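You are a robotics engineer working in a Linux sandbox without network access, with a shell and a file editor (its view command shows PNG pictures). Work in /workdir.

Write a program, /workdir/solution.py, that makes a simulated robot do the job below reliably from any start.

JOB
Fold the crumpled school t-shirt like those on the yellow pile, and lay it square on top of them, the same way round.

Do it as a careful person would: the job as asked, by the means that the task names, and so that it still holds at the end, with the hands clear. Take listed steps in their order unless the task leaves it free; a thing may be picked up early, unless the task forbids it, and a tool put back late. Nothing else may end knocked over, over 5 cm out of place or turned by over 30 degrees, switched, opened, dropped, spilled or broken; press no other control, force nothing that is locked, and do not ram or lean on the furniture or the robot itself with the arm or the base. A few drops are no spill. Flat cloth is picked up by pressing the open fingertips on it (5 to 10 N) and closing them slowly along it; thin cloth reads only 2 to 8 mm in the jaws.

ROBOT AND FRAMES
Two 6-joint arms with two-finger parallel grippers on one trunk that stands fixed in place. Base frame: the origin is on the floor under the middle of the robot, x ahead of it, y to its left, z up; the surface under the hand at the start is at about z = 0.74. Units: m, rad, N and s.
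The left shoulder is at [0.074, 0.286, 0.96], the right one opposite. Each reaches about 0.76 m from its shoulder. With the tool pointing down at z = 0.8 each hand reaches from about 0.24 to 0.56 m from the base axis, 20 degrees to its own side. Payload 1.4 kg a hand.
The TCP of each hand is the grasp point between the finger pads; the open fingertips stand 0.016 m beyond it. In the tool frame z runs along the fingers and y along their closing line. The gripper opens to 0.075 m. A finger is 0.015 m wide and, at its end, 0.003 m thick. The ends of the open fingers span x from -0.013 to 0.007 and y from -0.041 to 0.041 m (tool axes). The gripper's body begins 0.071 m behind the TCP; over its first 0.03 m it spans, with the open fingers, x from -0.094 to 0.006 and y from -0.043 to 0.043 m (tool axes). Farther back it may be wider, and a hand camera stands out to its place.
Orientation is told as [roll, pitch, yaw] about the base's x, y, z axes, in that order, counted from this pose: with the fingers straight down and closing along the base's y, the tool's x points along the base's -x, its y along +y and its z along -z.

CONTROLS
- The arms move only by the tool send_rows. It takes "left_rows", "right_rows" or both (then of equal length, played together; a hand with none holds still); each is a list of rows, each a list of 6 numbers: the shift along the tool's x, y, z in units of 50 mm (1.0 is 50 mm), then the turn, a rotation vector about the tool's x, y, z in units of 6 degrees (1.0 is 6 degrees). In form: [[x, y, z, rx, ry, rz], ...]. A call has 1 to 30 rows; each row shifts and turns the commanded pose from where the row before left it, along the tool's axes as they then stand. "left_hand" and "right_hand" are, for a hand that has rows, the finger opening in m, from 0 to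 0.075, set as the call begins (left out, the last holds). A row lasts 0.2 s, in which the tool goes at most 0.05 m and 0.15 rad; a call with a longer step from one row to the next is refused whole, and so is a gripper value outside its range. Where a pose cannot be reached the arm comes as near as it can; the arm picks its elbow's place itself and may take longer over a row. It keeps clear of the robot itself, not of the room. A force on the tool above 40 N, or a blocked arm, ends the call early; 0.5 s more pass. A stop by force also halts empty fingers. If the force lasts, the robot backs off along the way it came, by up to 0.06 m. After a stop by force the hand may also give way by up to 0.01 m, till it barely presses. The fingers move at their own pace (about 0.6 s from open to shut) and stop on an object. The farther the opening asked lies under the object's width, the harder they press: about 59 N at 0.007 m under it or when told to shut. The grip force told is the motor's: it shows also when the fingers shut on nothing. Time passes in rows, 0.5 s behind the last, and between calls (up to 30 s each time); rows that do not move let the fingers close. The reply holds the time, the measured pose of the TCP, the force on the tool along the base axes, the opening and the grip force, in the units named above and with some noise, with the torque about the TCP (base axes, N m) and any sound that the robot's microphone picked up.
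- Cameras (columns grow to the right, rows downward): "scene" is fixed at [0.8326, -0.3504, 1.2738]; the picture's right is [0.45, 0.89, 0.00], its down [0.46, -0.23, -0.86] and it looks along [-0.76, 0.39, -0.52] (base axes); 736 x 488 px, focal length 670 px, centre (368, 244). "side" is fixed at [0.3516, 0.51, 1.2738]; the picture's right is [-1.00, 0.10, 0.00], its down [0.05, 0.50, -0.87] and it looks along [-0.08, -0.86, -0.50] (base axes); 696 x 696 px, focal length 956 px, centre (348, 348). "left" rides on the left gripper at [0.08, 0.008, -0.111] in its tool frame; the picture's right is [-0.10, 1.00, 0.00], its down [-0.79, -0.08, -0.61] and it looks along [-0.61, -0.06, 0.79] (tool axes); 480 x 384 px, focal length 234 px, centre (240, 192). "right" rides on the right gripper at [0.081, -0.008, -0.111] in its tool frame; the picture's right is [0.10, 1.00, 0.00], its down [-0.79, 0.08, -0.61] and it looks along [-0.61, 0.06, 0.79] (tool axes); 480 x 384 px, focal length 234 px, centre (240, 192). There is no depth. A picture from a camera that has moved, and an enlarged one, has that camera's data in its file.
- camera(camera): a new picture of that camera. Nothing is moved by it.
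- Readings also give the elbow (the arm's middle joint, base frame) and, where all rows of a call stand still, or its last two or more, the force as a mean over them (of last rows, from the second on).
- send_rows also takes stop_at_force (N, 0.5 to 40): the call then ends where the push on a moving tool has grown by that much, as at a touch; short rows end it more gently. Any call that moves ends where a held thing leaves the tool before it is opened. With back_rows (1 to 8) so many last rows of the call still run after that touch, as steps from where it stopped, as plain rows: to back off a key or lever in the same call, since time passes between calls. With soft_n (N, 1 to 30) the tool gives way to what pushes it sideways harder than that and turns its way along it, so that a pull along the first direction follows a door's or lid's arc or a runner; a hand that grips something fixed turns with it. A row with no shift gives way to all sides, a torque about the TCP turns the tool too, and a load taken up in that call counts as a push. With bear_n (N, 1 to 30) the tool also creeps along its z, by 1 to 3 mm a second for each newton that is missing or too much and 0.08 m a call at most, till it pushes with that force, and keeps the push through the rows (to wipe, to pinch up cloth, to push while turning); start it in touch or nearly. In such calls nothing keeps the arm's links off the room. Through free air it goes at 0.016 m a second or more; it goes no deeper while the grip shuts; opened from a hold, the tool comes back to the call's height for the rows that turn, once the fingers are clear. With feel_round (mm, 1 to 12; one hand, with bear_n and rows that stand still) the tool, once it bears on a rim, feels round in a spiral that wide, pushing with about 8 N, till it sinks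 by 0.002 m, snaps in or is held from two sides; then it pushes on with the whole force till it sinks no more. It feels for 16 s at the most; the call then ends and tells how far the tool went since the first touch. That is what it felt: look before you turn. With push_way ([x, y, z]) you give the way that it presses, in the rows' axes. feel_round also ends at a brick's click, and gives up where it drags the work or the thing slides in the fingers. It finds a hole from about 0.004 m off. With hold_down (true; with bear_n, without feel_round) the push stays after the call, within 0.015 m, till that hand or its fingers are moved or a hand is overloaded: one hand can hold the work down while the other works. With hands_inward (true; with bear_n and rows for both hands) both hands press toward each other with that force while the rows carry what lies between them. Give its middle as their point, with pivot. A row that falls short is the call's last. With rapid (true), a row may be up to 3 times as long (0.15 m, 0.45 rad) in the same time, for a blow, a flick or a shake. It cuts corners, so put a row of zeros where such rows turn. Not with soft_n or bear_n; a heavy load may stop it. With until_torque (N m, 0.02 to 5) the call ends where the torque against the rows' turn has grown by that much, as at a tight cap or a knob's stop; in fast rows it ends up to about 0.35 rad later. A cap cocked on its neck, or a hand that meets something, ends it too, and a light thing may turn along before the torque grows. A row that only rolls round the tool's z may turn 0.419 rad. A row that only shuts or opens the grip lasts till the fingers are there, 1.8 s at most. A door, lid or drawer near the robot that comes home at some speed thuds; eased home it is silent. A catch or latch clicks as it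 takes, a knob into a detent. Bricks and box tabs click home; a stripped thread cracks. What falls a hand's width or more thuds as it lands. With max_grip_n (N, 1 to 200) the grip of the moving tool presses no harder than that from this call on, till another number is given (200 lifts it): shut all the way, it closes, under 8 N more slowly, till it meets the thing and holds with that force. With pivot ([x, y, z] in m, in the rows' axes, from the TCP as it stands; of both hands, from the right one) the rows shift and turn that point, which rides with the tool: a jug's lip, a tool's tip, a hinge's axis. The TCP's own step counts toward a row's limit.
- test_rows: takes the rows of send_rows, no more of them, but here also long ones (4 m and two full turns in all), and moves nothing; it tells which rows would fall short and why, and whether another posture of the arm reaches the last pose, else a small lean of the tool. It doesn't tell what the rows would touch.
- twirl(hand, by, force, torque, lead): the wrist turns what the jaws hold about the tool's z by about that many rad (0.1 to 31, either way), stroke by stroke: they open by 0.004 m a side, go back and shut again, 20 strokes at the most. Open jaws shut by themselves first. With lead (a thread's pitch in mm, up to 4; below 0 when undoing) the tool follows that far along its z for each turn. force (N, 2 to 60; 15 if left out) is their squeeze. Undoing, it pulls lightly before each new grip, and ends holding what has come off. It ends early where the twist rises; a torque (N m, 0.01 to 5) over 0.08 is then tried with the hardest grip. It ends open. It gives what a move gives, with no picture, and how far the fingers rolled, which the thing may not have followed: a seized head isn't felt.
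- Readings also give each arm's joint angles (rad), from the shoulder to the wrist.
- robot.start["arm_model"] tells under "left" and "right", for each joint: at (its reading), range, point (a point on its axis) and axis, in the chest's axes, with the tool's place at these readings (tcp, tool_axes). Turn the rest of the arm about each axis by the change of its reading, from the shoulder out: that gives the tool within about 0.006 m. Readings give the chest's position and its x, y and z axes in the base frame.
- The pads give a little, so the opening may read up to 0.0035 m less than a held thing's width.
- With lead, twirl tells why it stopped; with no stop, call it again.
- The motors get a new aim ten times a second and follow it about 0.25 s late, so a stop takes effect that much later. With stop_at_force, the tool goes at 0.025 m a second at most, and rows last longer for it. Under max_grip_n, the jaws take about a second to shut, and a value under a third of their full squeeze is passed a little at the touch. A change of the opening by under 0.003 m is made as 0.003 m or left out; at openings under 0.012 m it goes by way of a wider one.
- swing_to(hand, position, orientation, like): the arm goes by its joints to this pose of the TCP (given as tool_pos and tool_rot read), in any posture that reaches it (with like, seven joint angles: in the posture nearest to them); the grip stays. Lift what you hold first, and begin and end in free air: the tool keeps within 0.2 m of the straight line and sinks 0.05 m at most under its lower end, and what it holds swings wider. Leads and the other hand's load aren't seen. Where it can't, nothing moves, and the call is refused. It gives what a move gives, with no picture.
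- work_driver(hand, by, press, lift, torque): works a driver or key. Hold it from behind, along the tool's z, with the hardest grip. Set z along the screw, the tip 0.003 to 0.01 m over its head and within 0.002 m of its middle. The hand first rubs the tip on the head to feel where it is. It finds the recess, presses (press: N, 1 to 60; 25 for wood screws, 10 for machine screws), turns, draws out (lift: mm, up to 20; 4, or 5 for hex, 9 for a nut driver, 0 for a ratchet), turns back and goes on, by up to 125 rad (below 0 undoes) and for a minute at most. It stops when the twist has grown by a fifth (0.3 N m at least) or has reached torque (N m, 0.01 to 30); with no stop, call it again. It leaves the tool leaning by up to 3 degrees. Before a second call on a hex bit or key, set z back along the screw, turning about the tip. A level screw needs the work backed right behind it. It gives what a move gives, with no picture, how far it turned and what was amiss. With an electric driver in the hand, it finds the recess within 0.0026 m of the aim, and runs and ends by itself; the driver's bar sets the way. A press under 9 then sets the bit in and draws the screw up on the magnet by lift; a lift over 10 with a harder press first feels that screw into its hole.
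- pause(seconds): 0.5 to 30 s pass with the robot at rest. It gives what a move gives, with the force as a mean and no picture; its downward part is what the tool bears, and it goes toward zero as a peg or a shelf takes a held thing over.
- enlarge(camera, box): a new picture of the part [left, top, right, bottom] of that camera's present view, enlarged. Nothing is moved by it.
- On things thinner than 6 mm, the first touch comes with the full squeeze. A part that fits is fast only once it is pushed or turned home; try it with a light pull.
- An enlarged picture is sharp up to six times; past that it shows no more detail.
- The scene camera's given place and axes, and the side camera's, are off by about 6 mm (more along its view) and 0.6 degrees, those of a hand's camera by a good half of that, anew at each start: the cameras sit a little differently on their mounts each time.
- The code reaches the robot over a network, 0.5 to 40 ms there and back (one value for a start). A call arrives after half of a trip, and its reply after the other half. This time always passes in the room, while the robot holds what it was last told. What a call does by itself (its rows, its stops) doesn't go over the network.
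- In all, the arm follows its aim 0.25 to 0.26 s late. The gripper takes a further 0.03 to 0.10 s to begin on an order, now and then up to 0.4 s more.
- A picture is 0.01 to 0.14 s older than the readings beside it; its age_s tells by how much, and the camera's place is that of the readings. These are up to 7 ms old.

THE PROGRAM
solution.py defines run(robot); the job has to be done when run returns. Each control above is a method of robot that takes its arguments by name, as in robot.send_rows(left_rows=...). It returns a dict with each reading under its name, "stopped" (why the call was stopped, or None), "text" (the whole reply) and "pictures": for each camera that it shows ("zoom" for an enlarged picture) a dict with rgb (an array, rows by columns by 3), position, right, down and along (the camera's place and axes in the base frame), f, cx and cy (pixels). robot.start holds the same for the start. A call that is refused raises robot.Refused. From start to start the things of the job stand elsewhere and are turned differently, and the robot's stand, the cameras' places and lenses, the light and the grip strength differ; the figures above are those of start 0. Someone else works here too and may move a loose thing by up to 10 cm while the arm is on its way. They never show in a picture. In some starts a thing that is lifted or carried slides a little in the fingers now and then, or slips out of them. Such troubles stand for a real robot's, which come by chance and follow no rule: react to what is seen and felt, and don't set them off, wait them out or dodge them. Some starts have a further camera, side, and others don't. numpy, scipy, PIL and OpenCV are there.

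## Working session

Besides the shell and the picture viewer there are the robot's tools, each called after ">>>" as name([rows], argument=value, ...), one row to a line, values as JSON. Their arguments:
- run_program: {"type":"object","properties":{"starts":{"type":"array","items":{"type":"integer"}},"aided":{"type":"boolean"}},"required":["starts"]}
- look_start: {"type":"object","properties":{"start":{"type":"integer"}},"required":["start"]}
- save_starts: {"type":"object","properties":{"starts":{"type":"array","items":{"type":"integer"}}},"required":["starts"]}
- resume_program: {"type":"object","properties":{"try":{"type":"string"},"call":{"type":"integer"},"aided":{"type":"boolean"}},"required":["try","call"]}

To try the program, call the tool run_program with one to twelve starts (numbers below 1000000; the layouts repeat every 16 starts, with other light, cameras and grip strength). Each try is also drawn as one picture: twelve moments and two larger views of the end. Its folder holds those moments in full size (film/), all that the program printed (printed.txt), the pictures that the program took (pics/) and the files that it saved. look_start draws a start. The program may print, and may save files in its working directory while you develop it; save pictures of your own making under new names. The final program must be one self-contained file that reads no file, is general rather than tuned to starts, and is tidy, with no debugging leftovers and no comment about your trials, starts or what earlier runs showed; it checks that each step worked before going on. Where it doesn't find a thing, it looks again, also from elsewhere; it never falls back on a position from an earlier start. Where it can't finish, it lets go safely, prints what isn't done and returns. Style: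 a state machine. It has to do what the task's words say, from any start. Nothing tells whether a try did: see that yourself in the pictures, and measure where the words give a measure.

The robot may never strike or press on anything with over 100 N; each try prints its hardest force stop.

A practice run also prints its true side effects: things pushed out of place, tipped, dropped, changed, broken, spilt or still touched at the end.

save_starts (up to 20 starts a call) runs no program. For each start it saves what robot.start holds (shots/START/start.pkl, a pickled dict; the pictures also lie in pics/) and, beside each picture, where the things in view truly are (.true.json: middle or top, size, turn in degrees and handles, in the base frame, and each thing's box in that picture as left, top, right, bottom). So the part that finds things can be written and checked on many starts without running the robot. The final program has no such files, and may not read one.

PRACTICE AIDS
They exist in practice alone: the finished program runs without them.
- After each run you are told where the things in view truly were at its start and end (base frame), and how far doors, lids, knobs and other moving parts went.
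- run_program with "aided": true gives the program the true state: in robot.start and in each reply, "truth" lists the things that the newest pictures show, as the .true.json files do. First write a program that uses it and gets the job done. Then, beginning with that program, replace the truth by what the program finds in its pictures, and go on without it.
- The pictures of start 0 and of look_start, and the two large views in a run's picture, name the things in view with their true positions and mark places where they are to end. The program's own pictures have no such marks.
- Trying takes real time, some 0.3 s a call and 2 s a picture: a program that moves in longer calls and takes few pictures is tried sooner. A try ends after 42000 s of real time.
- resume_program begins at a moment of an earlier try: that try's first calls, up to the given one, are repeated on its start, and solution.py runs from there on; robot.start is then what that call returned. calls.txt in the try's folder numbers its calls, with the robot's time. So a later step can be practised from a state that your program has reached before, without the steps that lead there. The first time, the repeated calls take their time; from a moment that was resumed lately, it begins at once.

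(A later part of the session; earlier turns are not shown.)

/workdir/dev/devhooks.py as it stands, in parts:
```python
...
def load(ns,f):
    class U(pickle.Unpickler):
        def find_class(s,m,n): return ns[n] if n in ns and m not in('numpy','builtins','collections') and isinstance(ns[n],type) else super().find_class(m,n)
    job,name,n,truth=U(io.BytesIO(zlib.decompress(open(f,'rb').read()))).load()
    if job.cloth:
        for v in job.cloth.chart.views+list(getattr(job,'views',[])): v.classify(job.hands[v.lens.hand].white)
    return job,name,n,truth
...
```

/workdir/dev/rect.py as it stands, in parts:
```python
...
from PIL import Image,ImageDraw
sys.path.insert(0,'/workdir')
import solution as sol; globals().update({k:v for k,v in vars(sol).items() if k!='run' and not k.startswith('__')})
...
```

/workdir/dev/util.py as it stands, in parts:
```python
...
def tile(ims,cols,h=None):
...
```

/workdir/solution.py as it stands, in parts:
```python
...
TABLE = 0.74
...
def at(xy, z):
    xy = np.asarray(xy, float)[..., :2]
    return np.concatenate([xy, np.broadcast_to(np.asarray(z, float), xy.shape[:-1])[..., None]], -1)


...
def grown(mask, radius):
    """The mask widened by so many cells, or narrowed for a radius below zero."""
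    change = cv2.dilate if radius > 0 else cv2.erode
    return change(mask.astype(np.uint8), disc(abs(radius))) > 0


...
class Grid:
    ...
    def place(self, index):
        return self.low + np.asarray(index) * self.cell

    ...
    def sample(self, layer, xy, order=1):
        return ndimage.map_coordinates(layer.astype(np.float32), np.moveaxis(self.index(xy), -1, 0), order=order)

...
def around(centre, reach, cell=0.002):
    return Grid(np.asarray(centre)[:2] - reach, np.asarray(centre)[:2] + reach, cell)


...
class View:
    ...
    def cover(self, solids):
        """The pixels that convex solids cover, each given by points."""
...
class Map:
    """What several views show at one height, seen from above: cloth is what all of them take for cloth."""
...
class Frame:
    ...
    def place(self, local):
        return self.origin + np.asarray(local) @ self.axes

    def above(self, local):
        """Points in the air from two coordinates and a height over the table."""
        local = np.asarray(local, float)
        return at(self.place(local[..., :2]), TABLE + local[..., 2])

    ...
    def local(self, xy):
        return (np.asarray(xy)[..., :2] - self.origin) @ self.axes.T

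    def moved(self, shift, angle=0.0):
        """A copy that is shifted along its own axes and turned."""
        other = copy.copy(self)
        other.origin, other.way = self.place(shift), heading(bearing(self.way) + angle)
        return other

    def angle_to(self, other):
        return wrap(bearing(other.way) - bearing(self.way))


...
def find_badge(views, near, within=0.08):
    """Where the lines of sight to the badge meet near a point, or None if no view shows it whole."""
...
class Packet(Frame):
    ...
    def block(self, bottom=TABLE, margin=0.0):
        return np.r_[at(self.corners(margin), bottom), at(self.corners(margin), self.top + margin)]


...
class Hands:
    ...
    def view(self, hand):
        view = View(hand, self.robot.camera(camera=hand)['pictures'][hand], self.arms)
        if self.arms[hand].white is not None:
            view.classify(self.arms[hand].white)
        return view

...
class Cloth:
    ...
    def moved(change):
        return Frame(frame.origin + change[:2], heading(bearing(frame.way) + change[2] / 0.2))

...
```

```bash
cd /workdir && ls runs/033_start64 runs/033_start64/pics | head; cat > dev/meas.py <<'EOF'
import sys,glob,pickle,os,numpy as np
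sys.path.insert(0,'/workdir')
import solution as sol; globals().update({k:v for k,v in vars(sol).items() if k!='run' and not k.startswith('__')})
np.set_printoptions(precision=3,suppress=True,linewidth=200)
def locate(views, pile, packet, badge, wp, wb):
    packet = copy.copy(packet)
    packet.origin, packet.way, packet.top = badge[:2], pile.way, pile.top + 0.01
    zones = [view.clear & view.cover([pile.block(TABLE, 0.12)]) for view in views]
    area = sum((view.clear & view.cover([pile.block()])).sum() for view in views)
    def both(change): return pile.moved(change[:2], 7 * change[2]), packet.moved(change[3:5], 7 * change[5]).moved(-packet.badge)
    def missed(below, above):
        return sum(((view.cover([below.block(), above.block(pile.top)]) != view.cloth) & zone).sum() for view, zone in zip(views, zones)) / area
    def misfit(change): return missed(*both(change)) + wp * np.abs(change[:3]).sum() + change[3:] ** 2 @ (wb, wb, 5)
    change = np.zeros(6)
    for step in np.repeat([0.02, 0.01, 0.005, 0.0025], 4):
        change = min(change + step * np.r_[np.zeros((1, 6)), np.eye(6), -np.eye(6)], key=misfit)
    return *both(change), missed(*both(change))
def overhang(views,pile):
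    """how far cloth shows beyond each edge"""
    grid=around(pile.origin,0.2); out=[]
    m=np.zeros(grid.shape,bool)
    for z in (0.004,0.012,0.02):
        ch=Map(views,grid,pile.top+z); m=ch.cloth; 
        lab=ndimage.label(m)[0]; m=lab==grid.sample(lab,pile.origin[None],0)[0]
        L=pile.local(grid.xy[grown(grown(m,-3),3)]); out.append(np.r_[L.max(0),-L.min(0)]-np.tile((pile.length/2,pile.width/2),2))
    return np.array(out)
for f in sorted(glob.glob('/tmp/rp/*.pkl')):
    data=pickle.load(open(f,'rb')); s=f.split('start')[1][:-4]
    last=max(i for i,d in enumerate(data) if d[0]=='packet')
    for kind,call,vs,pile0,packet in data[last:]:
        if kind!='stacked': continue
        badge=find_badge(vs,at(pile0.place(packet.badge),pile0.top+0.015),0.12); t=''
        for wp,wb in ((3,500),(6,100)):
            pile,pk,missed=locate(vs,pile0,packet,badge,wp,wb); shift,askew=pk.local(pile.place((0.002,0))),pk.angle_to(pile)
            t+=' | %3.0f  sh %3.0f %3.0f a %3.0f err %2.0f mis %3.0f'%(1000*np.linalg.norm(pile.origin-pile0.origin),*(1000*shift),110*askew,1000*(np.linalg.norm(shift)+.11*abs(askew)),1000*missed)
        o=overhang(vs,pile0); print('%3s %3d'%(s,call),t,'| over(col,left,fold,right) hi',(o[2]*1000).round().astype(int),'lo',(o[0]*1000).round().astype(int),'min',(o.min(0)*1000).round().astype(int))
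    print()
EOF
python dev/meas.py
```

```text
runs/033_start64:
calls.txt
film.png
printed.txt
solution.py
101 752  |   0  sh -11  39 a  10 err 50 mis 101 |   0  sh -12  34 a   8 err 43 mis  89 | over(col,left,fold,right) hi [18  0 -4 46] lo [26  4  0 54] min [18  0 -4 46]
101 764  |   0  sh  -5   4 a  -2 err  9 mis 111 |   0  sh  -9  14 a  -8 err 24 mis  66 | over(col,left,fold,right) hi [25  3 -4 27] lo [31  7  0 35] min [25  3 -4 27]
101 785  |   3  sh  -8   7 a  -4 err 15 mis  87 |   0  sh -12  15 a  -8 err 26 mis  71 | over(col,left,fold,right) hi [27  3 -6 27] lo [33  5 -2 37] min [27  3 -6 27]

102 214  |   0  sh  -5   1 a   8 err 13 mis  98 |   0  sh -10   1 a   8 err 18 mis  78 | over(col,left,fold,right) hi [20  5 -2  6] lo [26  5  0 13] min [20  5 -2  6]
102 235  |   0  sh  -4   2 a   8 err 12 mis 109 |   0  sh  -9   2 a   8 err 17 mis  81 | over(col,left,fold,right) hi [20  6 -2  6] lo [28  5  2 13] min [20  5 -2  6]

103 143  |   0  sh  -1   4 a  12 err 16 mis  79 |   0  sh  -4   7 a  13 err 21 mis  71 | over(col,left,fold,right) hi [14  4  3 26] lo [21  3  4 32] min [14  3  3 26]
103 155  |   0  sh  -2  -5 a   0 err  5 mis  70 |   0  sh  -2  -5 a   0 err  5 mis  70 | over(col,left,fold,right) hi [15 16  0  3] lo [23 16  3  7] min [15 16  0  3]
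103 176  |   0  sh  -0  -6 a   0 err  6 mis  77 |   0  sh  -3  -3 a   0 err  4 mis  65 | over(col,left,fold,right) hi [15 16  2  3] lo [21 17  4  6] min [15 16  2  3]

104 290  |   0  sh  -4   6 a   6 err 13 mis  66 |   0  sh  -6   4 a  12 err 19 mis  51 | over(col,left,fold,right) hi [17  0 -2 20] lo [21  4  0 22] min [17  0 -2 20]
104 302  |   0  sh  -3   1 a   6 err  9 mis  62 |   0  sh  -3   1 a   6 err  9 mis  62 | over(col,left,fold,right) hi [15 12 -2 11] lo [21 18  1 15] min [15 12 -2 11]
104 323  |   0  sh  -1   1 a   2 err  4 mis  62 |   0  sh  -4   2 a   4 err  8 mis  55 | over(col,left,fold,right) hi [15 12 -2 10] lo [19 18  1 15] min [15 12 -2 10]

105 201  |   0  sh  -5  -9 a  -8 err 18 mis  64 |   0  sh  -5  -9 a  -8 err 18 mis  64 | over(col,left,fold,right) hi [18 13 10  1] lo [26 19 13  2] min [18 13 10  1]
105 213  |   0  sh  -3   2 a   8 err 11 mis  77 |   0  sh  -3   2 a   8 err 11 mis  77 | over(col,left,fold,right) hi [16  8 10 10] lo [22 16 13 12] min [16  8 10 10]
105 234  |   0  sh  -2 -13 a   6 err 19 mis  70 |   0  sh  -2 -13 a   6 err 19 mis  70 | over(col,left,fold,right) hi [15 13 12  1] lo [19 20 14  2] min [15 13 12  1]

106 327  |   0  sh  -1  -1 a  -4 err  5 mis  82 |   0  sh  -3  -3 a  -2 err  6 mis  67 | over(col,left,fold,right) hi [18 14  3  3] lo [24 13  5 10] min [18 13  3  3]
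106 348  |   0  sh   1   2 a  -2 err  4 mis  70 |   0  sh  -2   2 a  -2 err  5 mis  65 | over(col,left,fold,right) hi [18 12  5  7] lo [24 11  5 13] min [18 11  5  7]

107 322  |   0  sh  -2  -7 a -12 err 19 mis  75 |   0  sh  -5  -6 a -10 err 17 mis  74 | over(col,left,fold,right) hi [24 21  9 -1] lo [34 23  9  3] min [24 21  9 -1]
107 334  |   0  sh  -1  -2 a  -2 err  4 mis  84 |   0  sh  -3  -2 a  -4 err  8 mis  79 | over(col,left,fold,right) hi [21 14  9  1] lo [29 18  9  7] min [21 14  9  1]
107 355  |   0  sh  -2  -0 a  -4 err  5 mis  76 |   0  sh  -2  -3 a  -4 err  7 mis  73 | over(col,left,fold,right) hi [21 14  9  2] lo [29 18 10  7] min [21 14  9  2]

124 377  |   0  sh   1   3 a   2 err  5 mis  66 |   0  sh  -2   3 a   2 err  5 mis  57 | over(col,left,fold,right) hi [12 14  6  0] lo [22 12  7  9] min [12 12  6  0]
124 398  |   0  sh  -2   5 a   2 err  7 mis  57 |   0  sh  -2   3 a   2 err  5 mis  56 | over(col,left,fold,right) hi [13 15  6  0] lo [22 11  7  9] min [13 11  6  0]

 96 294  |   0  sh   1  14 a  21 err 36 mis  76 |   0  sh   1  12 a  21 err 33 mis  74 | over(col,left,fold,right) hi [17  7 15 27] lo [22  5 17 31] min [17  5 15 27]
 96 306  |   0  sh  -2   3 a   8 err 11 mis  62 |   0  sh  -2   5 a   8 err 13 mis  58 | over(col,left,fold,right) hi [18  7  7 11] lo [26  7 10 15] min [18  6  7 11]
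 96 327  |   0  sh  -2   5 a  10 err 15 mis  62 |   0  sh  -2   5 a  10 err 15 mis  62 | over(col,left,fold,right) hi [18  7  9 13] lo [26  8 10 17] min [18  7  9 13]

 97 207  |   0  sh  -1   6 a  -4 err 10 mis  85 |   0  sh  -9   6 a  -6 err 17 mis  62 | over(col,left,fold,right) hi [20  5  8  8] lo [28  6  7 14] min [20  5  7  8]
 97 228  |   3  sh -13  11 a   0 err 17 mis  50 |   0  sh -11  13 a  -2 err 19 mis  53 | over(col,left,fold,right) hi [22  4  8 17] lo [28  6  8 23] min [22  4  8 17]

 98 190  |   0  sh  -4  -7 a -12 err 19 mis  78 |   0  sh  -6  -6 a -12 err 20 mis  72 | over(col,left,fold,right) hi [19 15  6 -3] lo [25 18  7  0] min [19 15  6 -3]
 98 202  |   0  sh  -5   2 a   6 err 11 mis  98 |   0  sh  -8   2 a   6 err 14 mis  94 | over(col,left,fold,right) hi [18 14  3 16] lo [24 18  4 20] min [18 14  3 16]
 98 223  |   0  sh  -4   2 a   6 err 10 mis 103 |   0  sh  -6   2 a   6 err 12 mis  96 | over(col,left,fold,right) hi [18 14  4 16] lo [25 16  4 19] min [18 14  4 16]

111 139  |   0  sh   1  -6 a  -8 err 14 mis  82 |   0  sh  -2  -9 a  -8 err 16 mis  67 | over(col,left,fold,right) hi [16 15  2 -5] lo [21 15  3 -1] min [16 15  2 -5]
111 160  |   0  sh   0   6 a  -2 err  8 mis  85 |   0  sh  -4   4 a   4 err 10 mis  72 | over(col,left,fold,right) hi [13  9  3  6] lo [21  9  3  9] min [13  9  3  6]

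112 186  |  17  sh  25   6 a  -8 err 33 mis  92 |   0  sh  -3   5 a  -6 err 12 mis 119 | over(col,left,fold,right) hi [30  1  6  3] lo [34  4  9  7] min [30  1  6  3]
112 198  |   5  sh -24  -6 a  10 err 35 mis  93 |   0  sh -24  -6 a  10 err 35 mis 102 | over(col,left,fold,right) hi [39 12  0  5] lo [41 16  7  9] min [39 12  0  5]
112 210  |   5  sh -16  -3 a   6 err 22 mis 111 |   0  sh -18  -3 a   6 err 24 mis 106 | over(col,left,fold,right) hi [32  8  1  3] lo [38 12  8  9] min [32  8  1  3]
112 222  |   5  sh -16  -3 a   8 err 24 mis 108 |   0  sh -18  -3 a   6 err 24 mis 105 | over(col,left,fold,right) hi [32  8  1  5] lo [38 10  8  9] min [32  8  1  5]
112 243  |   5  sh -19  -3 a   6 err 25 mis  89 |   0  sh -19  -3 a   6 err 25 mis  94 | over(col,left,fold,right) hi [32  8  0  5] lo [38 10  7  9] min [32  8  0  5]

113 200  |   0  sh   3   3 a   2 err  6 mis  61 |   0  sh   0   3 a   2 err  5 mis  57 | over(col,left,fold,right) hi [14  5  7  8] lo [20  5  5 14] min [14  5  5  8]
113 221  |   0  sh   6   9 a   2 err 12 mis  52 |   0  sh   3   8 a   0 err  9 mis  50 | over(col,left,fold,right) hi [10  1  9 10] lo [16  1  7 16] min [10  1  7 10]

114 213  |   0  sh   2   2 a  -4 err  7 mis  96 |   0  sh  -0   2 a  -2 err  4 mis  90 | over(col,left,fold,right) hi [18 11  3  9] lo [24 15  3 11] min [18 11  3  9]
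114 234  |   0  sh   2  15 a  -4 err 19 mis 103 |   0  sh  -0  11 a   2 err 13 mis  87 | over(col,left,fold,right) hi [12 10  4 21] lo [18 15  3 25] min [12 10  3 21]
114 246  |   0  sh  -1  -7 a  -2 err  9 mis  74 |   0  sh  -2  -6 a   4 err 11 mis  70 | over(col,left,fold,right) hi [16 17  2  7] lo [22 21  3  9] min [16 17  2  7]

115 309  |   0  sh  -2  20 a  25 err 45 mis  69 |   0  sh  -5  20 a  27 err 48 mis  65 | over(col,left,fold,right) hi [28  7 15 37] lo [30  5 19 45] min [28  5 15 37]
115 321  |   0  sh  -2   2 a   8 err 11 mis  76 |   0  sh  -2   2 a   8 err 11 mis  76 | over(col,left,fold,right) hi [21 26  3  5] lo [25 24  7 11] min [21 24  3  5]
115 342  |   0  sh   0   8 a   8 err 16 mis  65 |   0  sh   0   8 a   8 err 16 mis  65 | over(col,left,fold,right) hi [17 24  5 11] lo [21 22  9 17] min [17 22  5 11]

117 521  |   0  sh  -9  32 a  12 err 45 mis  64 |   0  sh  -8  29 a  10 err 40 mis  63 | over(col,left,fold,right) hi [19 -4 -1 45] lo [27  0  2 55] min [19 -4 -1 45]
117 533  |   0  sh  -5   4 a  -6 err 12 mis 119 |   0  sh  -5   9 a   0 err 10 mis  97 | over(col,left,fold,right) hi [26 19  2 13] lo [32 19  3 17] min [26 19  2 13]
117 554  |   0  sh  -5  11 a   2 err 14 mis 105 |   0  sh  -6  14 a  -2 err 17 mis  90 | over(col,left,fold,right) hi [28 18  2 15] lo [34 19  3 21] min [28 18  2 15]

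118 207  |   0  sh   0   5 a   2 err  7 mis  93 |   0  sh  -2   5 a   4 err 10 mis  85 | over(col,left,fold,right) hi [17 11  2 15] lo [23  9  6 19] min [17  9  2 15]
118 228  |   0  sh  -1   8 a   6 err 13 mis  80 |   0  sh  -6   8 a   8 err 17 mis  70 | over(col,left,fold,right) hi [17  9  2 17] lo [23 11  6 21] min [17  9  2 17]

119 138  |   0  sh   6   2 a  10 err 16 mis  92 |   0  sh   3   4 a  10 err 15 mis  81 | over(col,left,fold,right) hi [13  5  8  9] lo [17  7 10 13] min [13  5  8  9]
119 150  |   0  sh  -1  -1 a  -2 err  4 mis  72 |   0  sh  -6  -1 a  -4 err 10 mis  62 | over(col,left,fold,right) hi [17  9  0  0] lo [23 11  2  5] min [17  9  0  0]
119 171  |   0  sh   1   0 a   4 err  5 mis  81 |   0  sh   1   0 a   4 err  5 mis  81 | over(col,left,fold,right) hi [13  9  3  5] lo [19 11  5  9] min [13  9  3  5]

120 208  |   0  sh   7   2 a   6 err 13 mis  78 |   0  sh   5   3 a   8 err 13 mis  74 | over(col,left,fold,right) hi [13  9  4 14] lo [15 15  6 16] min [13  9  4 14]
120 220  |   0  sh  -3   2 a  -2 err  5 mis  62 |   0  sh  -5  -0 a   0 err  5 mis  55 | over(col,left,fold,right) hi [15 11  1  6] lo [19 15  3  9] min [15 11  1  6]
120 241  |   0  sh  -0  -1 a  -4 err  5 mis  71 |   0  sh  -5   2 a   0 err  5 mis  63 | over(col,left,fold,right) hi [13 11  1  6] lo [19 15  3  9] min [13 11  1  6]

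121 192  |   0  sh  -0   3 a  17 err 20 mis 131 |   0  sh  -8   2 a  19 err 28 mis  94 | over(col,left,fold,right) hi [22 11  1 23] lo [28 17  5 25] min [22 11  1 23]
121 204  |   0  sh  -7  -2 a  10 err 17 mis  74 |   0  sh  -9  -0 a   8 err 17 mis  69 | over(col,left,fold,right) hi [19  9  0 16] lo [25 19  4 16] min [19  9  0 16]
121 225  |   0  sh  -5  -1 a  12 err 17 mis  91 |   0  sh  -7  -1 a  10 err 17 mis  83 | over(col,left,fold,right) hi [19  7  4 20] lo [25 17  6 20] min [19  7  4 20]

122 506  |   0  sh  -6   1 a   4 err 10 mis  93 |   0  sh -12   1 a   6 err 17 mis  81 | over(col,left,fold,right) hi [26  5  1 14] lo [32  4  3 20] min [26  4  1 14]
122 527  |   0  sh  -9   2 a   2 err 12 mis  69 |   0  sh -12   2 a   2 err 14 mis  65 | over(col,left,fold,right) hi [26  6  1 14] lo [34  5  2 22] min [26  5  1 14]

140 183  |   0  sh  -6  -5 a -39 err 46 mis 115 |   0  sh -11  -4 a -42 err 54 mis  97 | over(col,left,fold,right) hi [29 41  6 -3] lo [36 38  6  7] min [29 38  6 -3]
140 195  |   0  sh  -0   0 a -40 err 41 mis 139 |   0  sh  -8  -3 a -23 err 32 mis 107 | over(col,left,fold,right) hi [26 20  8 -2] lo [36 23  7  5] min [26 20  7 -2]
140 207  |   0  sh  -8   3 a -33 err 42 mis 120 |   0  sh -12  -0 a -27 err 39 mis 111 | over(col,left,fold,right) hi [28 30  5  2] lo [35 28  5 11] min [28 28  5  2]
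140 219  |   0  sh   7  10 a  12 err 23 mis 137 |   0  sh   2  10 a  13 err 23 mis 116 | over(col,left,fold,right) hi [11 21  5 20] lo [16 18  6 32] min [11 18  5 20]
140 240  |   0  sh   3   7 a   2 err  9 mis 111 |   0  sh   0   5 a   6 err 11 mis 104 | over(col,left,fold,right) hi [11 21  6 10] lo [16 17  7 23] min [11 17  6 10]
ls: cannot access 'runs/033_start64/pics': No such file or directory
```

```bash
cd /workdir && python - <<'EOF'
import sys,glob,pickle,numpy as np
sys.path.insert(0,'/workdir')
import solution as sol; globals().update({k:v for k,v in vars(sol).items() if k!='run' and not k.startswith('__')})
np.set_printoptions(precision=3,suppress=True,linewidth=200)
for s in (117,101):
    data=pickle.load(open(glob.glob(f'/tmp/rp/*_start{s}.pkl')[-1],'rb'))
    for kind,call,vs,pile,packet in data:
        b=find_badge(vs,at(pile.place(pile.badge),pile.top),0.12)
        print(s,call,kind,len(vs),'packet',None if packet is None else (pile.local(packet.origin),round(pile.angle_to(packet),2)),'pile badge',None if b is None else (pile.local(b)-pile.badge,round(b[2],3)),[(v.lens.hand[0],v.lens.position) for v in vs])
EOF
sed -n 475,525p runs/043_start117/calls.txt | awk '{printf "%s:%s:%s ", $1,$2,substr($4,1,3)}'; python dev/onpile.py 043 6 117
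```

```text
117 481 pile 3 packet None pile badge (array([ 0., -0.]), np.float64(0.774)) [('r', array([ 0.309, -0.451,  1.329])), ('r', array([ 0.392, -0.658,  1.184])), ('r', array([ 0.37 , -0.535,  1.263]))]
117 487 packet 2 packet (array([0.078, 0.539]), np.float64(2.02)) pile badge None [('l', array([0.432, 0.097, 1.314])), ('r', array([ 0.332, -0.242,  1.218]))]
117 496 packet 2 packet (array([0.26 , 0.044]), np.float64(0.09)) pile badge (array([-0.002, -0.002]), np.float64(0.775)) [('r', array([ 0.401, -0.546,  1.291])), ('r', array([ 0.493, -0.611,  1.157]))]
117 506 pile 3 packet (array([0.26 , 0.044]), np.float64(0.09)) pile badge (array([-0.001, -0.001]), np.float64(0.775)) [('r', array([ 0.475, -0.502,  1.212])), ('r', array([ 0.58 , -0.415,  1.133])), ('r', array([ 0.554, -0.381,  1.208]))]
117 512 packet 1 packet (array([ 0.268, -0.005]), np.float64(0.0)) pile badge None [('r', array([ 0.509, -0.547,  1.215]))]
117 521 stacked 3 packet (array([ 0.268, -0.005]), np.float64(0.0)) pile badge (array([ 0.028, -0.042]), np.float64(0.794)) [('r', array([ 0.311, -0.451,  1.331])), ('r', array([ 0.387, -0.658,  1.182])), ('r', array([ 0.37 , -0.536,  1.261]))]
117 533 stacked 3 packet (array([ 0.268, -0.005]), np.float64(0.0)) pile badge (array([ 0.026, -0.009]), np.float64(0.795)) [('r', array([ 0.311, -0.452,  1.331])), ('r', array([ 0.384, -0.658,  1.184])), ('r', array([ 0.369, -0.539,  1.262]))]
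117 554 stacked 3 packet (array([ 0.268, -0.005]), np.float64(0.0)) pile badge (array([ 0.027, -0.017]), np.float64(0.793)) [('r', array([ 0.31 , -0.448,  1.329])), ('r', array([ 0.385, -0.654,  1.184])), ('r', array([ 0.369, -0.537,  1.259]))]
101 594 pile 3 packet None pile badge (array([-0., -0.]), np.float64(0.776)) [('r', array([ 0.321, -0.452,  1.331])), ('r', array([ 0.394, -0.66 ,  1.178])), ('r', array([ 0.283, -0.588,  1.307]))]
101 652 pile 3 packet None pile badge (array([-0.,  0.]), np.float64(0.777)) [('r', array([ 0.314, -0.45 ,  1.331])), ('r', array([ 0.389, -0.656,  1.179])), ('r', array([ 0.279, -0.584,  1.309]))]
101 658 packet 2 packet (array([0.079, 0.535]), np.float64(1.98)) pile badge None [('l', array([0.433, 0.094, 1.311])), ('r', array([ 0.34 , -0.245,  1.224]))]
101 667 packet 2 packet (array([0.241, 0.052]), np.float64(0.3)) pile badge None [('r', array([ 0.476, -0.499,  1.208])), ('r', array([ 0.577, -0.412,  1.131]))]
101 717 pile 3 packet (array([0.241, 0.061]), np.float64(0.32)) pile badge (array([0., 0.]), np.float64(0.783)) [('r', array([ 0.321, -0.447,  1.321])), ('r', array([ 0.389, -0.652,  1.176])), ('r', array([ 0.374, -0.54 ,  1.264]))]
101 723 packet 8 packet (array([0.243, 0.061]), np.float64(0.39)) pile badge (array([-0.001,  0.004]), np.float64(0.777)) [('l', array([0.177, 0.306, 1.104])), ('r', array([ 0.361, -0.107,  1.238])), ('l', array([0.379, 0.335, 1.296])), ('r', array([ 0.382, -0.373,  1.25 ])), ('l', array([0.38 , 0.334, 1.294])), ('r', array([ 0.473, -0.505,  1.236])), ('l', array([0.441, 0.093, 1.258])), ('r', array([ 0.476, -0.531,  1.248]))]
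101 741 packet 2 packet (array([0.264, 0.008]), np.float64(0.23)) pile badge (array([0.001, 0.003]), np.float64(0.781)) [('r', array([ 0.521, -0.528,  1.23 ])), ('r', array([ 0.4  , -0.541,  1.291]))]
101 752 stacked 3 packet (array([0.264, 0.008]), np.float64(0.23)) pile badge (array([ 0.026, -0.055]), np.float64(0.798)) [('r', array([ 0.315, -0.455,  1.333])), ('r', array([ 0.393, -0.662,  1.179])), ('r', array([ 0.283, -0.581,  1.306]))]
101 764 stacked 3 packet (array([0.264, 0.008]), np.float64(0.23)) pile badge (array([ 0.023, -0.013]), np.float64(0.795)) [('r', array([ 0.314, -0.454,  1.332])), ('r', array([ 0.391, -0.658,  1.179])), ('r', array([ 0.286, -0.588,  1.309]))]
101 785 stacked 3 packet (array([0.264, 0.008]), np.float64(0.23)) pile badge (array([ 0.029, -0.016]), np.float64(0.796)) [('r', array([ 0.319, -0.452,  1.331])), ('r', array([ 0.396, -0.656,  1.179])), ('r', array([ 0.286, -0.591,  1.307]))]
475:819.9:sen 476:823.0:sen 477:825.9:sen 478:830.4:sen 479:832.8:sen 480:835.7:sen 481:835.7:cam 482:837.8:sen 483:837.8:cam 484:839.6:sen 485:839.6:cam 486:842.9:sen 487:842.9:cam 488:843.0:cam 489:847.8:sen 490:848.9:sen 491:849.8:sen 492:855.1:sen 493:856.2:sen 494:858.2:sen 495:861.1:sen 496:861.1:cam 497:863.0:sen 498:863.0:cam 499:867.1:sen 500:868.2:sen 501:869.2:sen 502:870.5:sen 503:871.2:sen 504:872.4:sen 505:875.3:sen 506:875.3:cam 507:877.0:sen 508:877.0:cam 509:878.8:sen 510:878.8:cam 511:881.2:sen 512:881.2:cam 513:883.3:sen 514:884.5:sen 515:885.4:sen 516:887.1:sen 517:891.1:sen 518:892.0:sen 519:893.2:sen 520:896.9:sen 521:896.9:cam 522:899.0:sen 523:899.0:cam 524:900.7:sen 525:900.7:cam (1920, 2304)
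```

View /tmp/v.png

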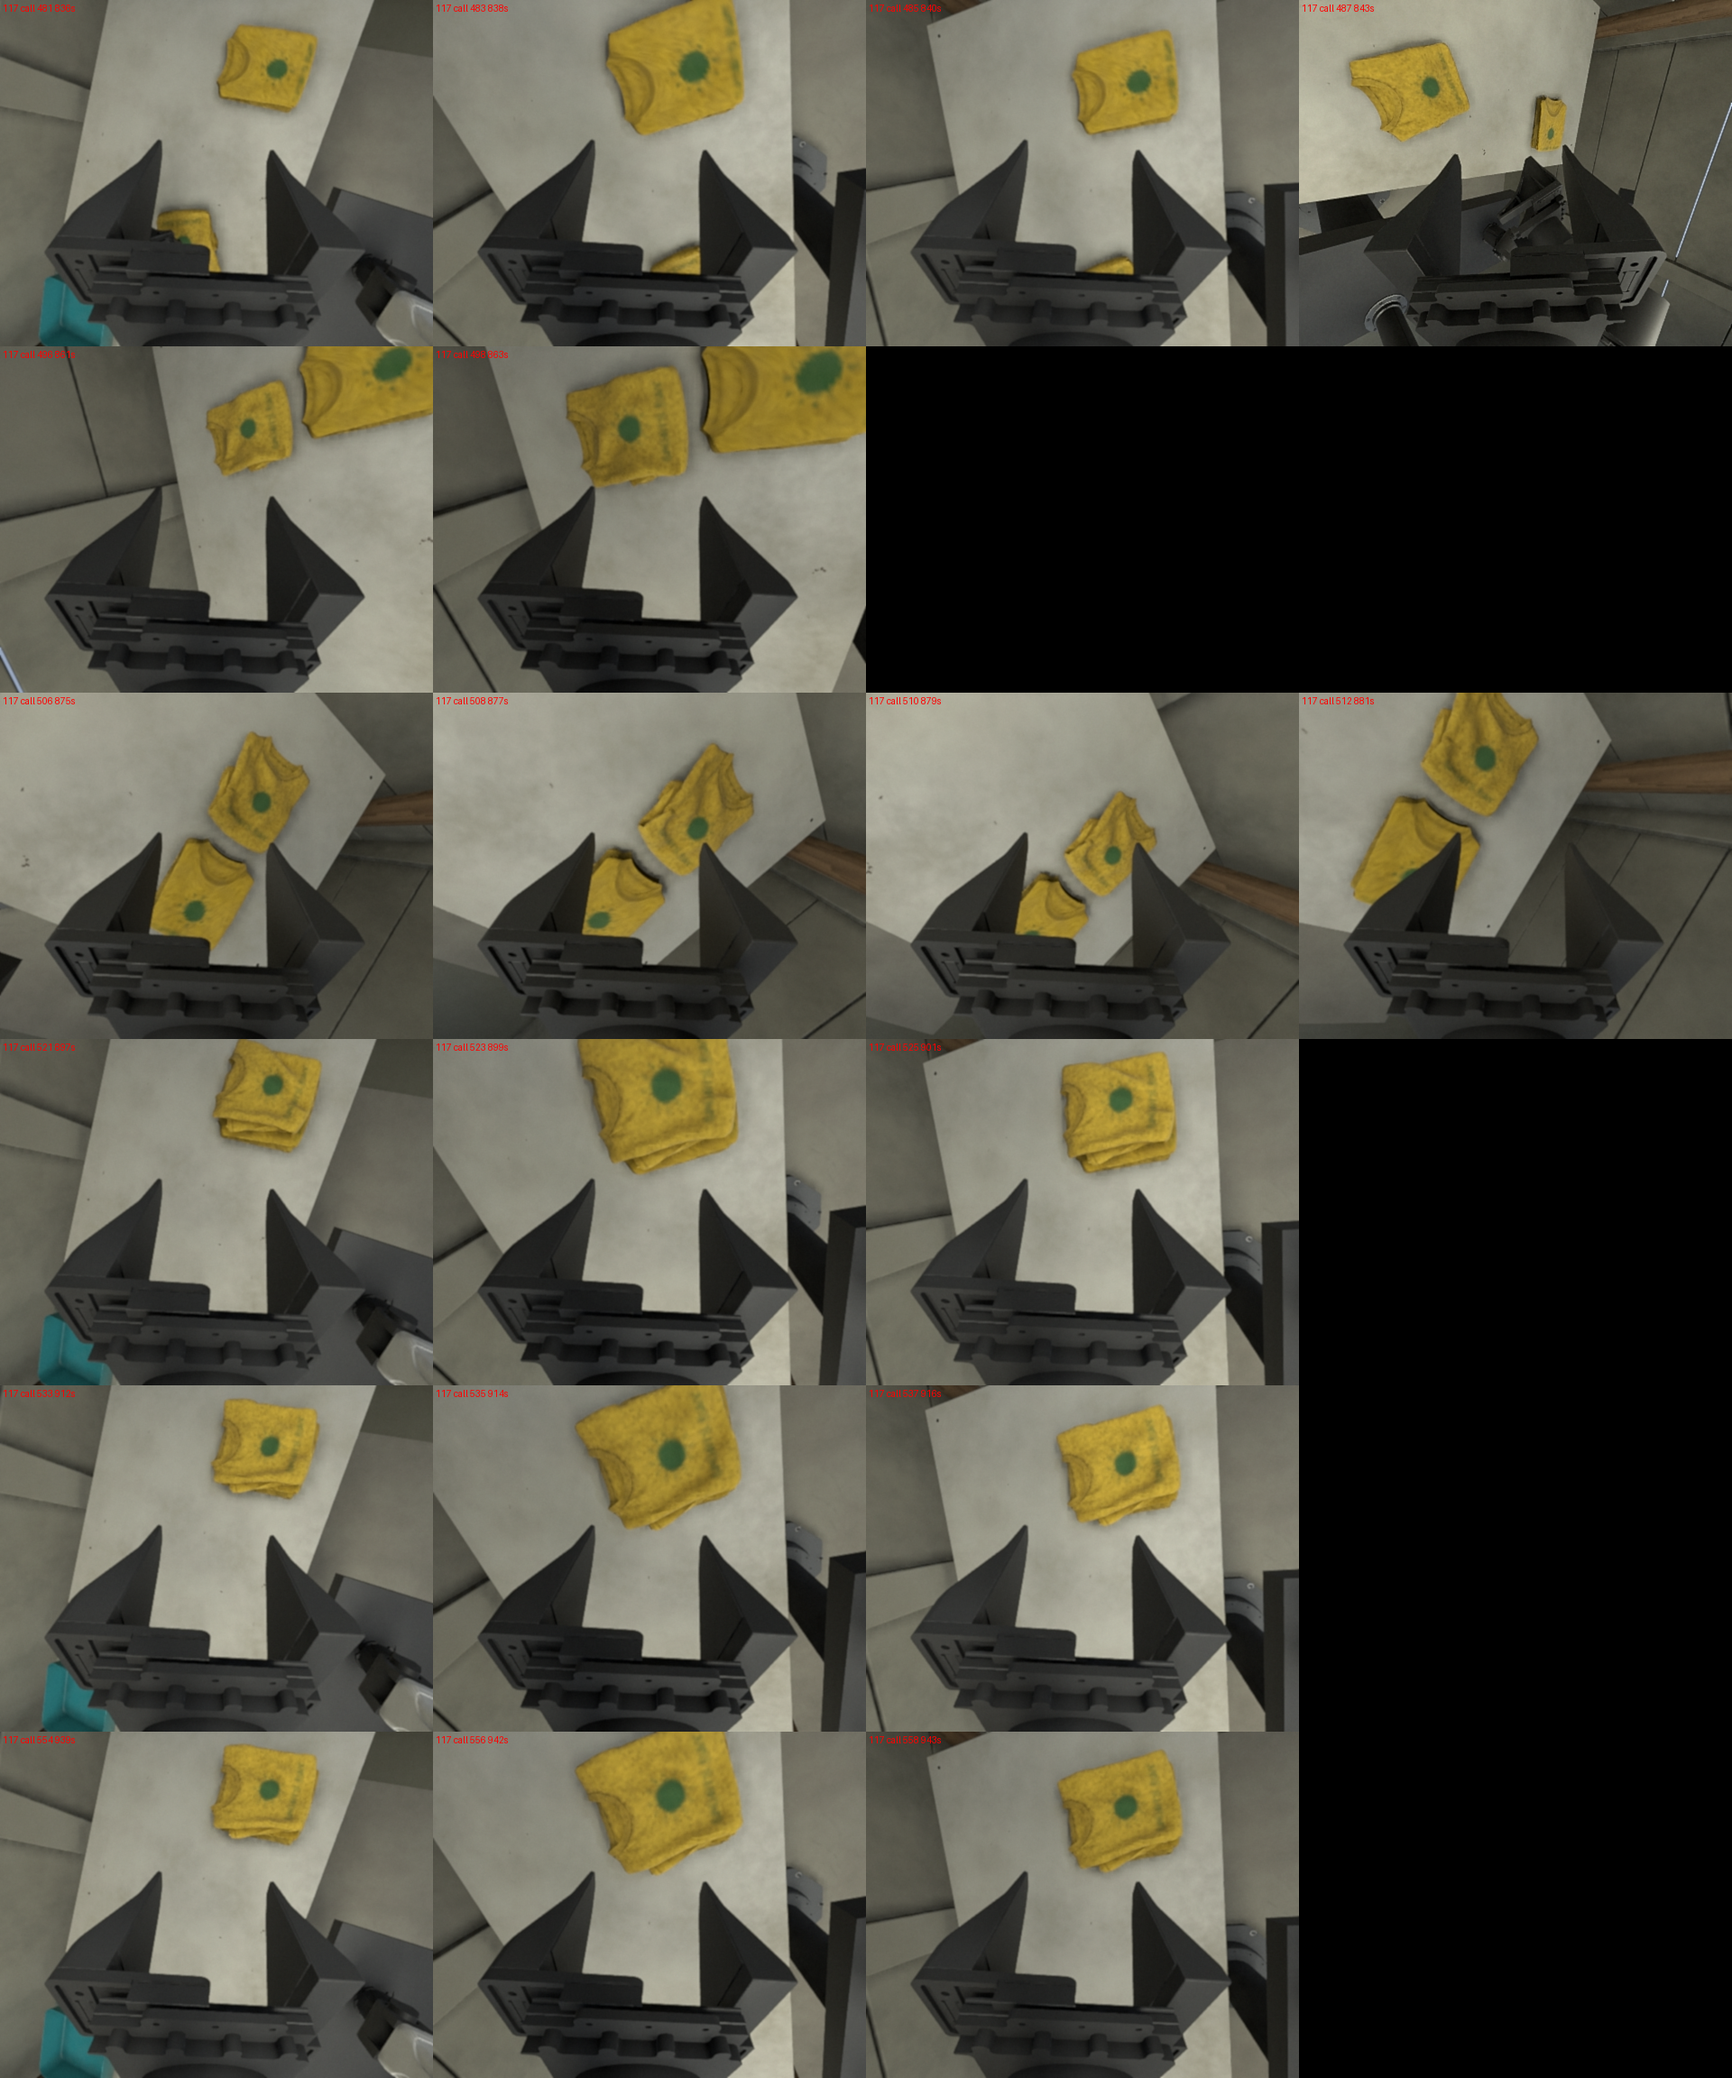

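```bash
cd /workdir && sed -n 150,313p dev/src/10_arm.py; cat dev/fake.py | head -80
```

```text
def gap_between(one, two, these=slice(None), those=slice(None)):
    """The least distance between these spheres of one arm and those of another."""
    one, two = one[..., these, :].astype(np.float32), two[..., those, :].astype(np.float32)
    squares = dot(one, one)[..., None] + dot(two, two)[..., None, :] - 2 * one @ np.swapaxes(two, -1, -2)
    return ((np.sqrt(np.abs(squares)) - BALLS[those, 4].astype(np.float32)).min(-1) - BALLS[these, 4]).min(-1)


def own_gap(hand, q, relief):
    """Least distance of the hand from the shelf, the mast, its own upper arm, and what a map of heights holds."""
    centres = balls(hand, q)
    near, size = centres[..., WHOLE_HAND, :], BALLS[WHOLE_HAND, 4]
    shelf = np.linalg.norm(np.maximum(np.maximum(SHELF[0] - near, near - SHELF[1]), 0), axis=-1) - size
    mast = np.linalg.norm(centres[..., :2] - [-0.03, 0.0], axis=-1) - BALLS[:, 4] - 0.03
    ground = near[..., 2] - size - ROOM.sample(relief, near, 0) - 0.004
    ground[..., FINGERS] += 0.06
    arm = gap_between(centres, centres, GRIPPER, UPPER_ARM)
    return np.minimum(np.minimum(shelf.min(-1), mast.min(-1)), np.minimum(ground.min(-1), arm))


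def shelf_distance(xy):
    return np.linalg.norm(np.maximum(np.maximum(SHELF[0, :2] - xy, xy - SHELF[1, :2]), 0), axis=-1)


def strain(hand, tips):
    """How hard fingertip places are for a hand: nothing when they are easy, and steeply rising beyond its reach."""
    radius, height = np.linalg.norm(tips[..., :2] - shoulder_axis(hand)[:2], axis=-1), tips[..., 2] - TABLE
    farthest = np.interp(height, [0, 0.05, 0.1, 0.3, 0.45, 0.6], [0.68, 0.72, 0.75, 0.76, 0.72, 0.62])
    faults = (radius - farthest, np.interp(height, [0.3, 0.5], [0.18, 0.225]) - radius,
              np.interp(height, [0.1, 0.3], [0.065, 0.035]) - shelf_distance(tips[..., :2]))
    return (radius - np.clip(radius, 0.3, 0.5)) ** 2 + 10 * np.maximum(faults, 0).sum(0)


def crowding(tips):
    """How near each hand's fingertips come to the line of the other arm."""
    total = 0
    for hand in SIDE:
        base = shoulder_axis(hand)[:2]
        arm, other = tips[hand][..., :2] - base, tips[OTHER[hand]][..., :2] - base
        gap = np.linalg.norm(other - arm * np.clip(dot(other, arm) / dot(arm, arm), 0, 1)[..., None], axis=-1)
        total = total + 15 * np.maximum(0.22 - gap, 0) ** 2
    return total


def route_strain(tips):
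    """How hard it is for both hands to go through their places together."""
    return (crowding(tips) + sum(strain(hand, places) for hand, places in tips.items())).sum(-1)


def crease_strain(ends, leans=(-0.14, -0.1, -0.05, 0, 0.05, 0.1, 0.14)):
    """How hard it is to pinch the ends of a crease, where the wrists may stand off along it only, by these lengths."""
    total = route_strain(ends)
    for hand, tip in ends.items():
        reach, away = tip[..., :2] - shoulder_axis(hand)[:2], unit(tip - ends[OTHER[hand]])[..., :2]
        costs = [5 * np.maximum(np.linalg.norm(reach + lean * away, axis=-1) - 0.47, 0) + 12 * lean ** 2
                 for lean in leans]
        total = total + np.min(costs, 0).sum(-1)
    return total


def joint_effects(hand, p, R):
    """How an error of each joint, and the wrist's give, shift and turn the tool."""
    _, _, places, axes = forward(hand, inverse(hand, p, R)[0])
    effects = np.concatenate([np.cross(axes, p[..., None, :] - places), axes], -1)
    lever = places[..., 4, :] + 0.047 * R[..., 2] - places[..., 3, :]
    torque = dot(axes[..., 3, :], np.cross(lever, -11.8 * UP))
    return np.concatenate([effects, effects[..., 3:4, :] * torque[..., None, None]], -2)


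def error_basis(hand, p, R):
    """How each of the arm's errors shifts and turns the tool (or its camera); at mid reach its place reads true."""
    joints = joint_effects(hand, p, R)
    joints[..., :3] -= joint_effects(hand, MID_REACH * [1, SIDE[hand], 1], DOWN)[:, :3]
    tool = np.swapaxes(R, -1, -2)
    mount = np.concatenate([np.concatenate([tool, 0 * tool], -1),
                            np.concatenate([np.cross(tool, -(R @ HAND_CAMERA)[..., None, :]), tool], -1)], -2)
    return np.swapaxes(np.concatenate([joints, mount], -2), -1, -2)


class Arm:
    """One arm: its commanded pose, and the map between poses as read and true fingertip poses."""

    def __init__(self, hand, reading):
        self.hand = hand
        self.errors = np.zeros(len(ERROR_SPREAD))
        self.note(reading)
        self.aim = self.read
        self.unsure = True
        self.holding = False
        self.white = None
        self.relief = np.full(ROOM.shape, TABLE)

    def note(self, reading):
        angles = reading[self.hand + '_tool_rot']
        self.read = np.array(reading[self.hand + '_tool_pos']), Rotation.from_euler('xyz', angles).as_matrix() @ DOWN
        self.width, self.push = reading[self.hand + '_width'], reading[self.hand + '_force'][2]

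    def _offset(self, p, R):
        return error_basis(self.hand, p, R)[..., :7] @ self.errors[:7]

    def true(self, p, R):
        d = self._offset(p, R)
        R = turn(d[..., 3:]) @ R
        return p + d[..., :3] + R @ FINGERTIP, R

    def command(self, tip, R):
        p = tip - R @ FINGERTIP
        aim = p, R
        for _ in range(2):
            d = self._offset(*aim)
            aim = p - d[..., :3], turn(-d[..., 3:]) @ R
        return aim

    def solve(self, tip, R):
        """Joint angles for true fingertip poses and their slack: below zero a pose cannot be taken."""
        tip, R = np.broadcast_arrays(tip[..., None], R)
        q, inside = inverse(self.hand, *self.command(tip[..., 0], R))
        inside = np.minimum(inside, LIMITS[1, 3] - q[..., 3] - 0.06 / np.maximum(q[..., 2] - FORE_BEND, 0.25))
        return q, np.minimum(inside - 0.05, 10 * own_gap(self.hand, q, self.relief))

    def is_near(self, p, R):
        return np.linalg.norm(self.read[0] - p) < 0.012 and Rotation.from_matrix(self.read[1].T @ R).magnitude() < 0.2

    @property
    def pose(self):
        return self.true(*self.aim)

    @property
    def tip(self):
        return self.true(*self.read)[0]

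    @property
    def joints(self):
        return inverse(self.hand, *self.aim)[0]

    @property
    def balls(self):
        return balls(self.hand, self.joints)

    def axes_along(self, first, tips, yaws, tilts, firm, other):
        """Tool axes for a path: in reach, clear of the other arm, steady, near these yaws and tilts."""
        leans, shares = np.radians(np.r_[-20:91:10, -15:31:15, -15:31:15]), np.repeat([0, 0.5, 1], [12, 4, 4])
        outward = unit(tips[:, :2] - shoulder_axis(self.hand)[:2])
        turns = np.repeat(np.radians(np.arange(-120, 121, 15)), len(leans))
        leans = shares[:, None] * tilts[:, None] + leans[:, None] * outward[:, None]
        leans = np.tile(leans, (len(turns) // len(shares), 1))
        options = posed(yaws[:, None] + turns, leans)
        joints, slack = self.solve(tips[:, None], options)
        costs = 100 * np.maximum(0.02 - slack, 0) + np.maximum(BENT - joints[..., 2], 0)
        costs += 0.3 * ((leans - tilts[:, None]) ** 2).sum(-1) + firm * turns ** 2
        if other is not None:
            near = slack > -0.05
            other = np.broadcast_to(other, (len(tips),) + other.shape[-2:])
            gaps = gap_between(balls(self.hand, joints[near]), other[near.nonzero()[0]])
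            costs[near] += 10 * np.maximum(0.025 - gaps, 0) + 300 * np.maximum(CLEARANCE - gaps, 0)
        totals, before, choices = np.zeros(1), self.solve(tips[0], first)[0][None], []
        for q, cost in zip(joints, costs):
            steps = totals[:, None] + distance.cdist(before[:, 3:], q[:, 3:], 'sqeuclidean')
            choices.append(steps.argmin(0))
            totals, before = steps.min(0) + cost, q
        picks = [totals.argmin()]
        for choice in choices[:0:-1]:
            picks.append(choice[picks[-1]])
        return options[np.arange(len(tips)), picks[::-1]]
"""kinematic stand-in: python dev/fake.py START  (runs solution.py on a flat picture of the table)"""
import sys,os,pickle,shutil; sys.path.insert(0,'/workdir/dev')
import numpy as np, cv2
S=int(sys.argv[1]); d=f'/tmp/fake_start{S}'; shutil.rmtree(d,ignore_errors=True); os.makedirs(d); os.chdir(d)
ns={'__name__':'solution'}; exec(compile(open('/workdir/solution.py').read(),'solution.py','exec'),ns); globals().update({k:v for k,v in ns.items() if k!='__name__'})
PILE={0:(.355,-.465,0),1:(.355,-.715,0),2:(.305,-.415,0),3:(.305,-.715,0),9:(.305,-.115,0),4:(.715,.305,90),13:(.815,.305,90),12:(.686,-.254,45),5:(.405,-.665,0),6:(.405,-.515,0),7:(.405,-.415,0),8:(.405,-.315,0),10:(.405,-.715,0)}[S%16]
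G=Grid((-0.3,-1.2),(1.3,1.2),0.003); rng=np.random.default_rng(0)
TEX=np.exp(blur(rng.normal(size=G.shape),2)*0.12)[...,None]*np.array([190,180,160])
w=heading(np.radians(PILE[2])); P=lambda a,b: np.array(PILE[:2])+np.multiply.outer(a,w)+np.multiply.outer(b,across(w))
rect=lambda a,b,c,e: P(np.array([a,a,b,b]),np.array([c,e,e,c]))
TEX[~G.fill(rect(-.18,.52,-.27,1.13))]*=0.45; TEX[G.fill(rect(.225,.485,.797,1.055))]=(50,110,110)
REL=TABLE+0.09*ROOM.fill(rect(.215,.495,.785,1.065))+0.04*ROOM.fill(rect(-.11,.11,-.09,.09))
class Fake:
    class Refused(Exception): pass
    def __init__(s):
        s.pose={'left':(np.array([.27,.05,.98]),DOWN),'right':(np.array([.33,-.22,.98]),DOWN)}; s.w={h:.075 for h in SIDE}; s.t=0
        c=P(0.05,0.42); s.cloth=c+heading(np.linspace(0,6.2,9))*np.array([.1,.13,.08,.09,.1,.08,.1,.09,.1])[:,None]; s.corners=s.cloth[:4]; s.badge=None; s.span=0.47; s.start=s.read()
    def read(s):
        r={'time':round(s.t,2),'stopped':None,'text':''}
        for h,(p,R) in s.pose.items():
            d=s.pose['left'][0]-s.pose['right'][0]
            if max(s.w.values())<0.004 and p[2]>1.1 and np.linalg.norm(d)>s.span: p=p-SIDE[h]*unit(d)*(np.linalg.norm(d)-s.span)*0.4
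            r.update({h+'_tool_pos':p.tolist(),h+'_tool_rot':Rotation.from_matrix(R@DOWN).as_euler('xyz').tolist(),h+'_width':s.w[h],h+'_force':[0,0,9]})
        return r
    def send_rows(s,**k):
        s.sum=getattr(s,'sum',0)*0.999+sum(np.abs(v).sum() for kk,v in k.items() if kk.endswith('_rows'))
        n=0; lim=3 if k.get('rapid') else 1; track={}
        for h in SIDE:
            if h+'_rows' not in k: continue
            rows=np.array(k[h+'_rows']); n=len(rows); assert n<=30; track[h]=[]
            if h+'_hand' in k:
                if k[h+'_hand']>0 and s.w[h]<0.004: s.drop(h)
                s.w[h]=max(k[h+'_hand'],0.003)
            for row in rows:
                assert np.linalg.norm(row[:3])<=lim+1e-6 and np.linalg.norm(row[3:])*np.radians(6)<=0.15*lim+1e-6,row
                p,R=s.pose[h]; s.pose[h]=p+R@row[:3]*.05,R@turn(row[3:]*np.radians(6)); q,ins=inverse(h,*s.pose[h]); track[h].append(q)
                og=own_gap(h,q,REL)
                if ins<0 or og<-0.005: print('BAD',round(s.t,1),h,s.pose[h][0].round(3),q.round(2),round(ins,3),round(og,3))
        b=[balls(h,np.array(track.get(h,[inverse(h,*s.pose[h])[0]]))) for h in SIDE]
        if gap_between(*b).min()<0.004: print('ARMS',round(s.t,1),gap_between(*b).min().round(3))
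        s.t+=0.2*n+0.5
        return s.read()
    def drop(s,h): pass
    def camera(s,camera):
        p,R=s.pose[camera]; sd=SIDE[camera]; ax=np.array([[-0.1*sd,.995,0],[-.785,-.079*sd,-.615],[-.612,-.061*sd,.789]])@R.T; c=p+R@(HAND_CAMERA+[0,.008*sd,0])
        uv=np.moveaxis(np.indices((384,480))[::-1],0,-1); rays=at((uv-[239.5,191.5])/233.6,1.0)@ax
        hit=lambda z: G.index(c+rays*((z-c[2])/np.minimum(rays[...,2:],-1e-3)))[...,::-1].astype('f4')
        T=TEX.copy()
        if s.cloth is not None: T[G.fill(s.cloth)]=(170,140,50)
        if s.badge is not None: T[np.linalg.norm(G.xy-s.badge,axis=-1)<0.022]=(70,95,55)
        im=cv2.remap(T.astype('f4'),hit(TABLE),None,1)
        box=G.fill(rect(-.105,.105,-.087,.087)).astype('f4')
        for z in(.745,.76,.78): im[cv2.remap(box,hit(z),None,1)>.5]=(170,140,50)
        im[cv2.remap((np.linalg.norm(G.xy-P(-.035,0.),axis=-1)<.025).astype('f4'),hit(.78),None,1)>.5]=(70,95,55)
        if hasattr(s,'top'):
            im[cv2.remap(G.fill(rect(-.11+s.top,.11+s.top,-.091,.091)).astype('f4'),hit(.797),None,1)>.5]=(170,140,50)
            im[cv2.remap((np.linalg.norm(G.xy-P(-.035+s.top,0.),axis=-1)<.025).astype('f4'),hit(.797),None,1)>.5]=(70,95,55)
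        r=s.read(); r['pictures']={camera:dict(rgb=im.astype('u1'),position=c,right=ax[0],down=ax[1],along=ax[2],f=233.6,cx=240,cy=192)}
        r['truth']=[dict(own_corners=at(s.corners,.74).tolist(),neck=at(s.corners[2:].mean(0),.74).tolist(),lies_open=0,top_z=0)]
        return r
f=Fake(); see=Job.see_shirt; state=dict(spreads=0,up=S<16)
def see_shirt(j,*a,**k):
    fr=sys._getframe(1); name=fr.f_code.co_name; L=fr.f_locals
    if name=='see_packet':
        F=L['frame'].moved((0.004,0.003),0.02); f.cloth=F.place(box((-.11,.11),(-.091,.091))); f.badge=F.place((-0.035,0)); f.F=F
    if name=='trail': f.cloth=L['site'].place([(0.28,0),(0,0.07),(-0.17,0),(0,-0.07)]); f.badge=None
    if name=='leave':
        up=sys._getframe(2); site=up.f_locals.get('site')
        if up.f_code.co_name=='lay_down':
            state['spreads']+=1
            if state['spreads']==1: f.cloth=site.place([(0.22,0.26),(-0.1,0.1),(0.22,-0.26)])
            else: F=Frame(site.place((-0.15,0)),site.way); f.cloth=F.place(BODY); f.badge=None
            if state['spreads']==3: state['up']=True
        else: f.cloth=j.frame.place(SHIRT); f.badge=j.frame.place((0.28,0)) if state['up'] else None
    if name=='first_side': F=L['site']; f.cloth=F.place(HALF_FOLDED*(1,-L['side'])); f.badge=F.place((0.28,0))
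    if name=='second_side': F=L['frame']; f.cloth=F.place(box((0,0.425),(-0.091,0.091))); f.badge=F.place((0.28,0))
    return see(j,*a,**k)
Job.see_shirt=see_shirt
sq=Job.square_up
def square_up(j):
```

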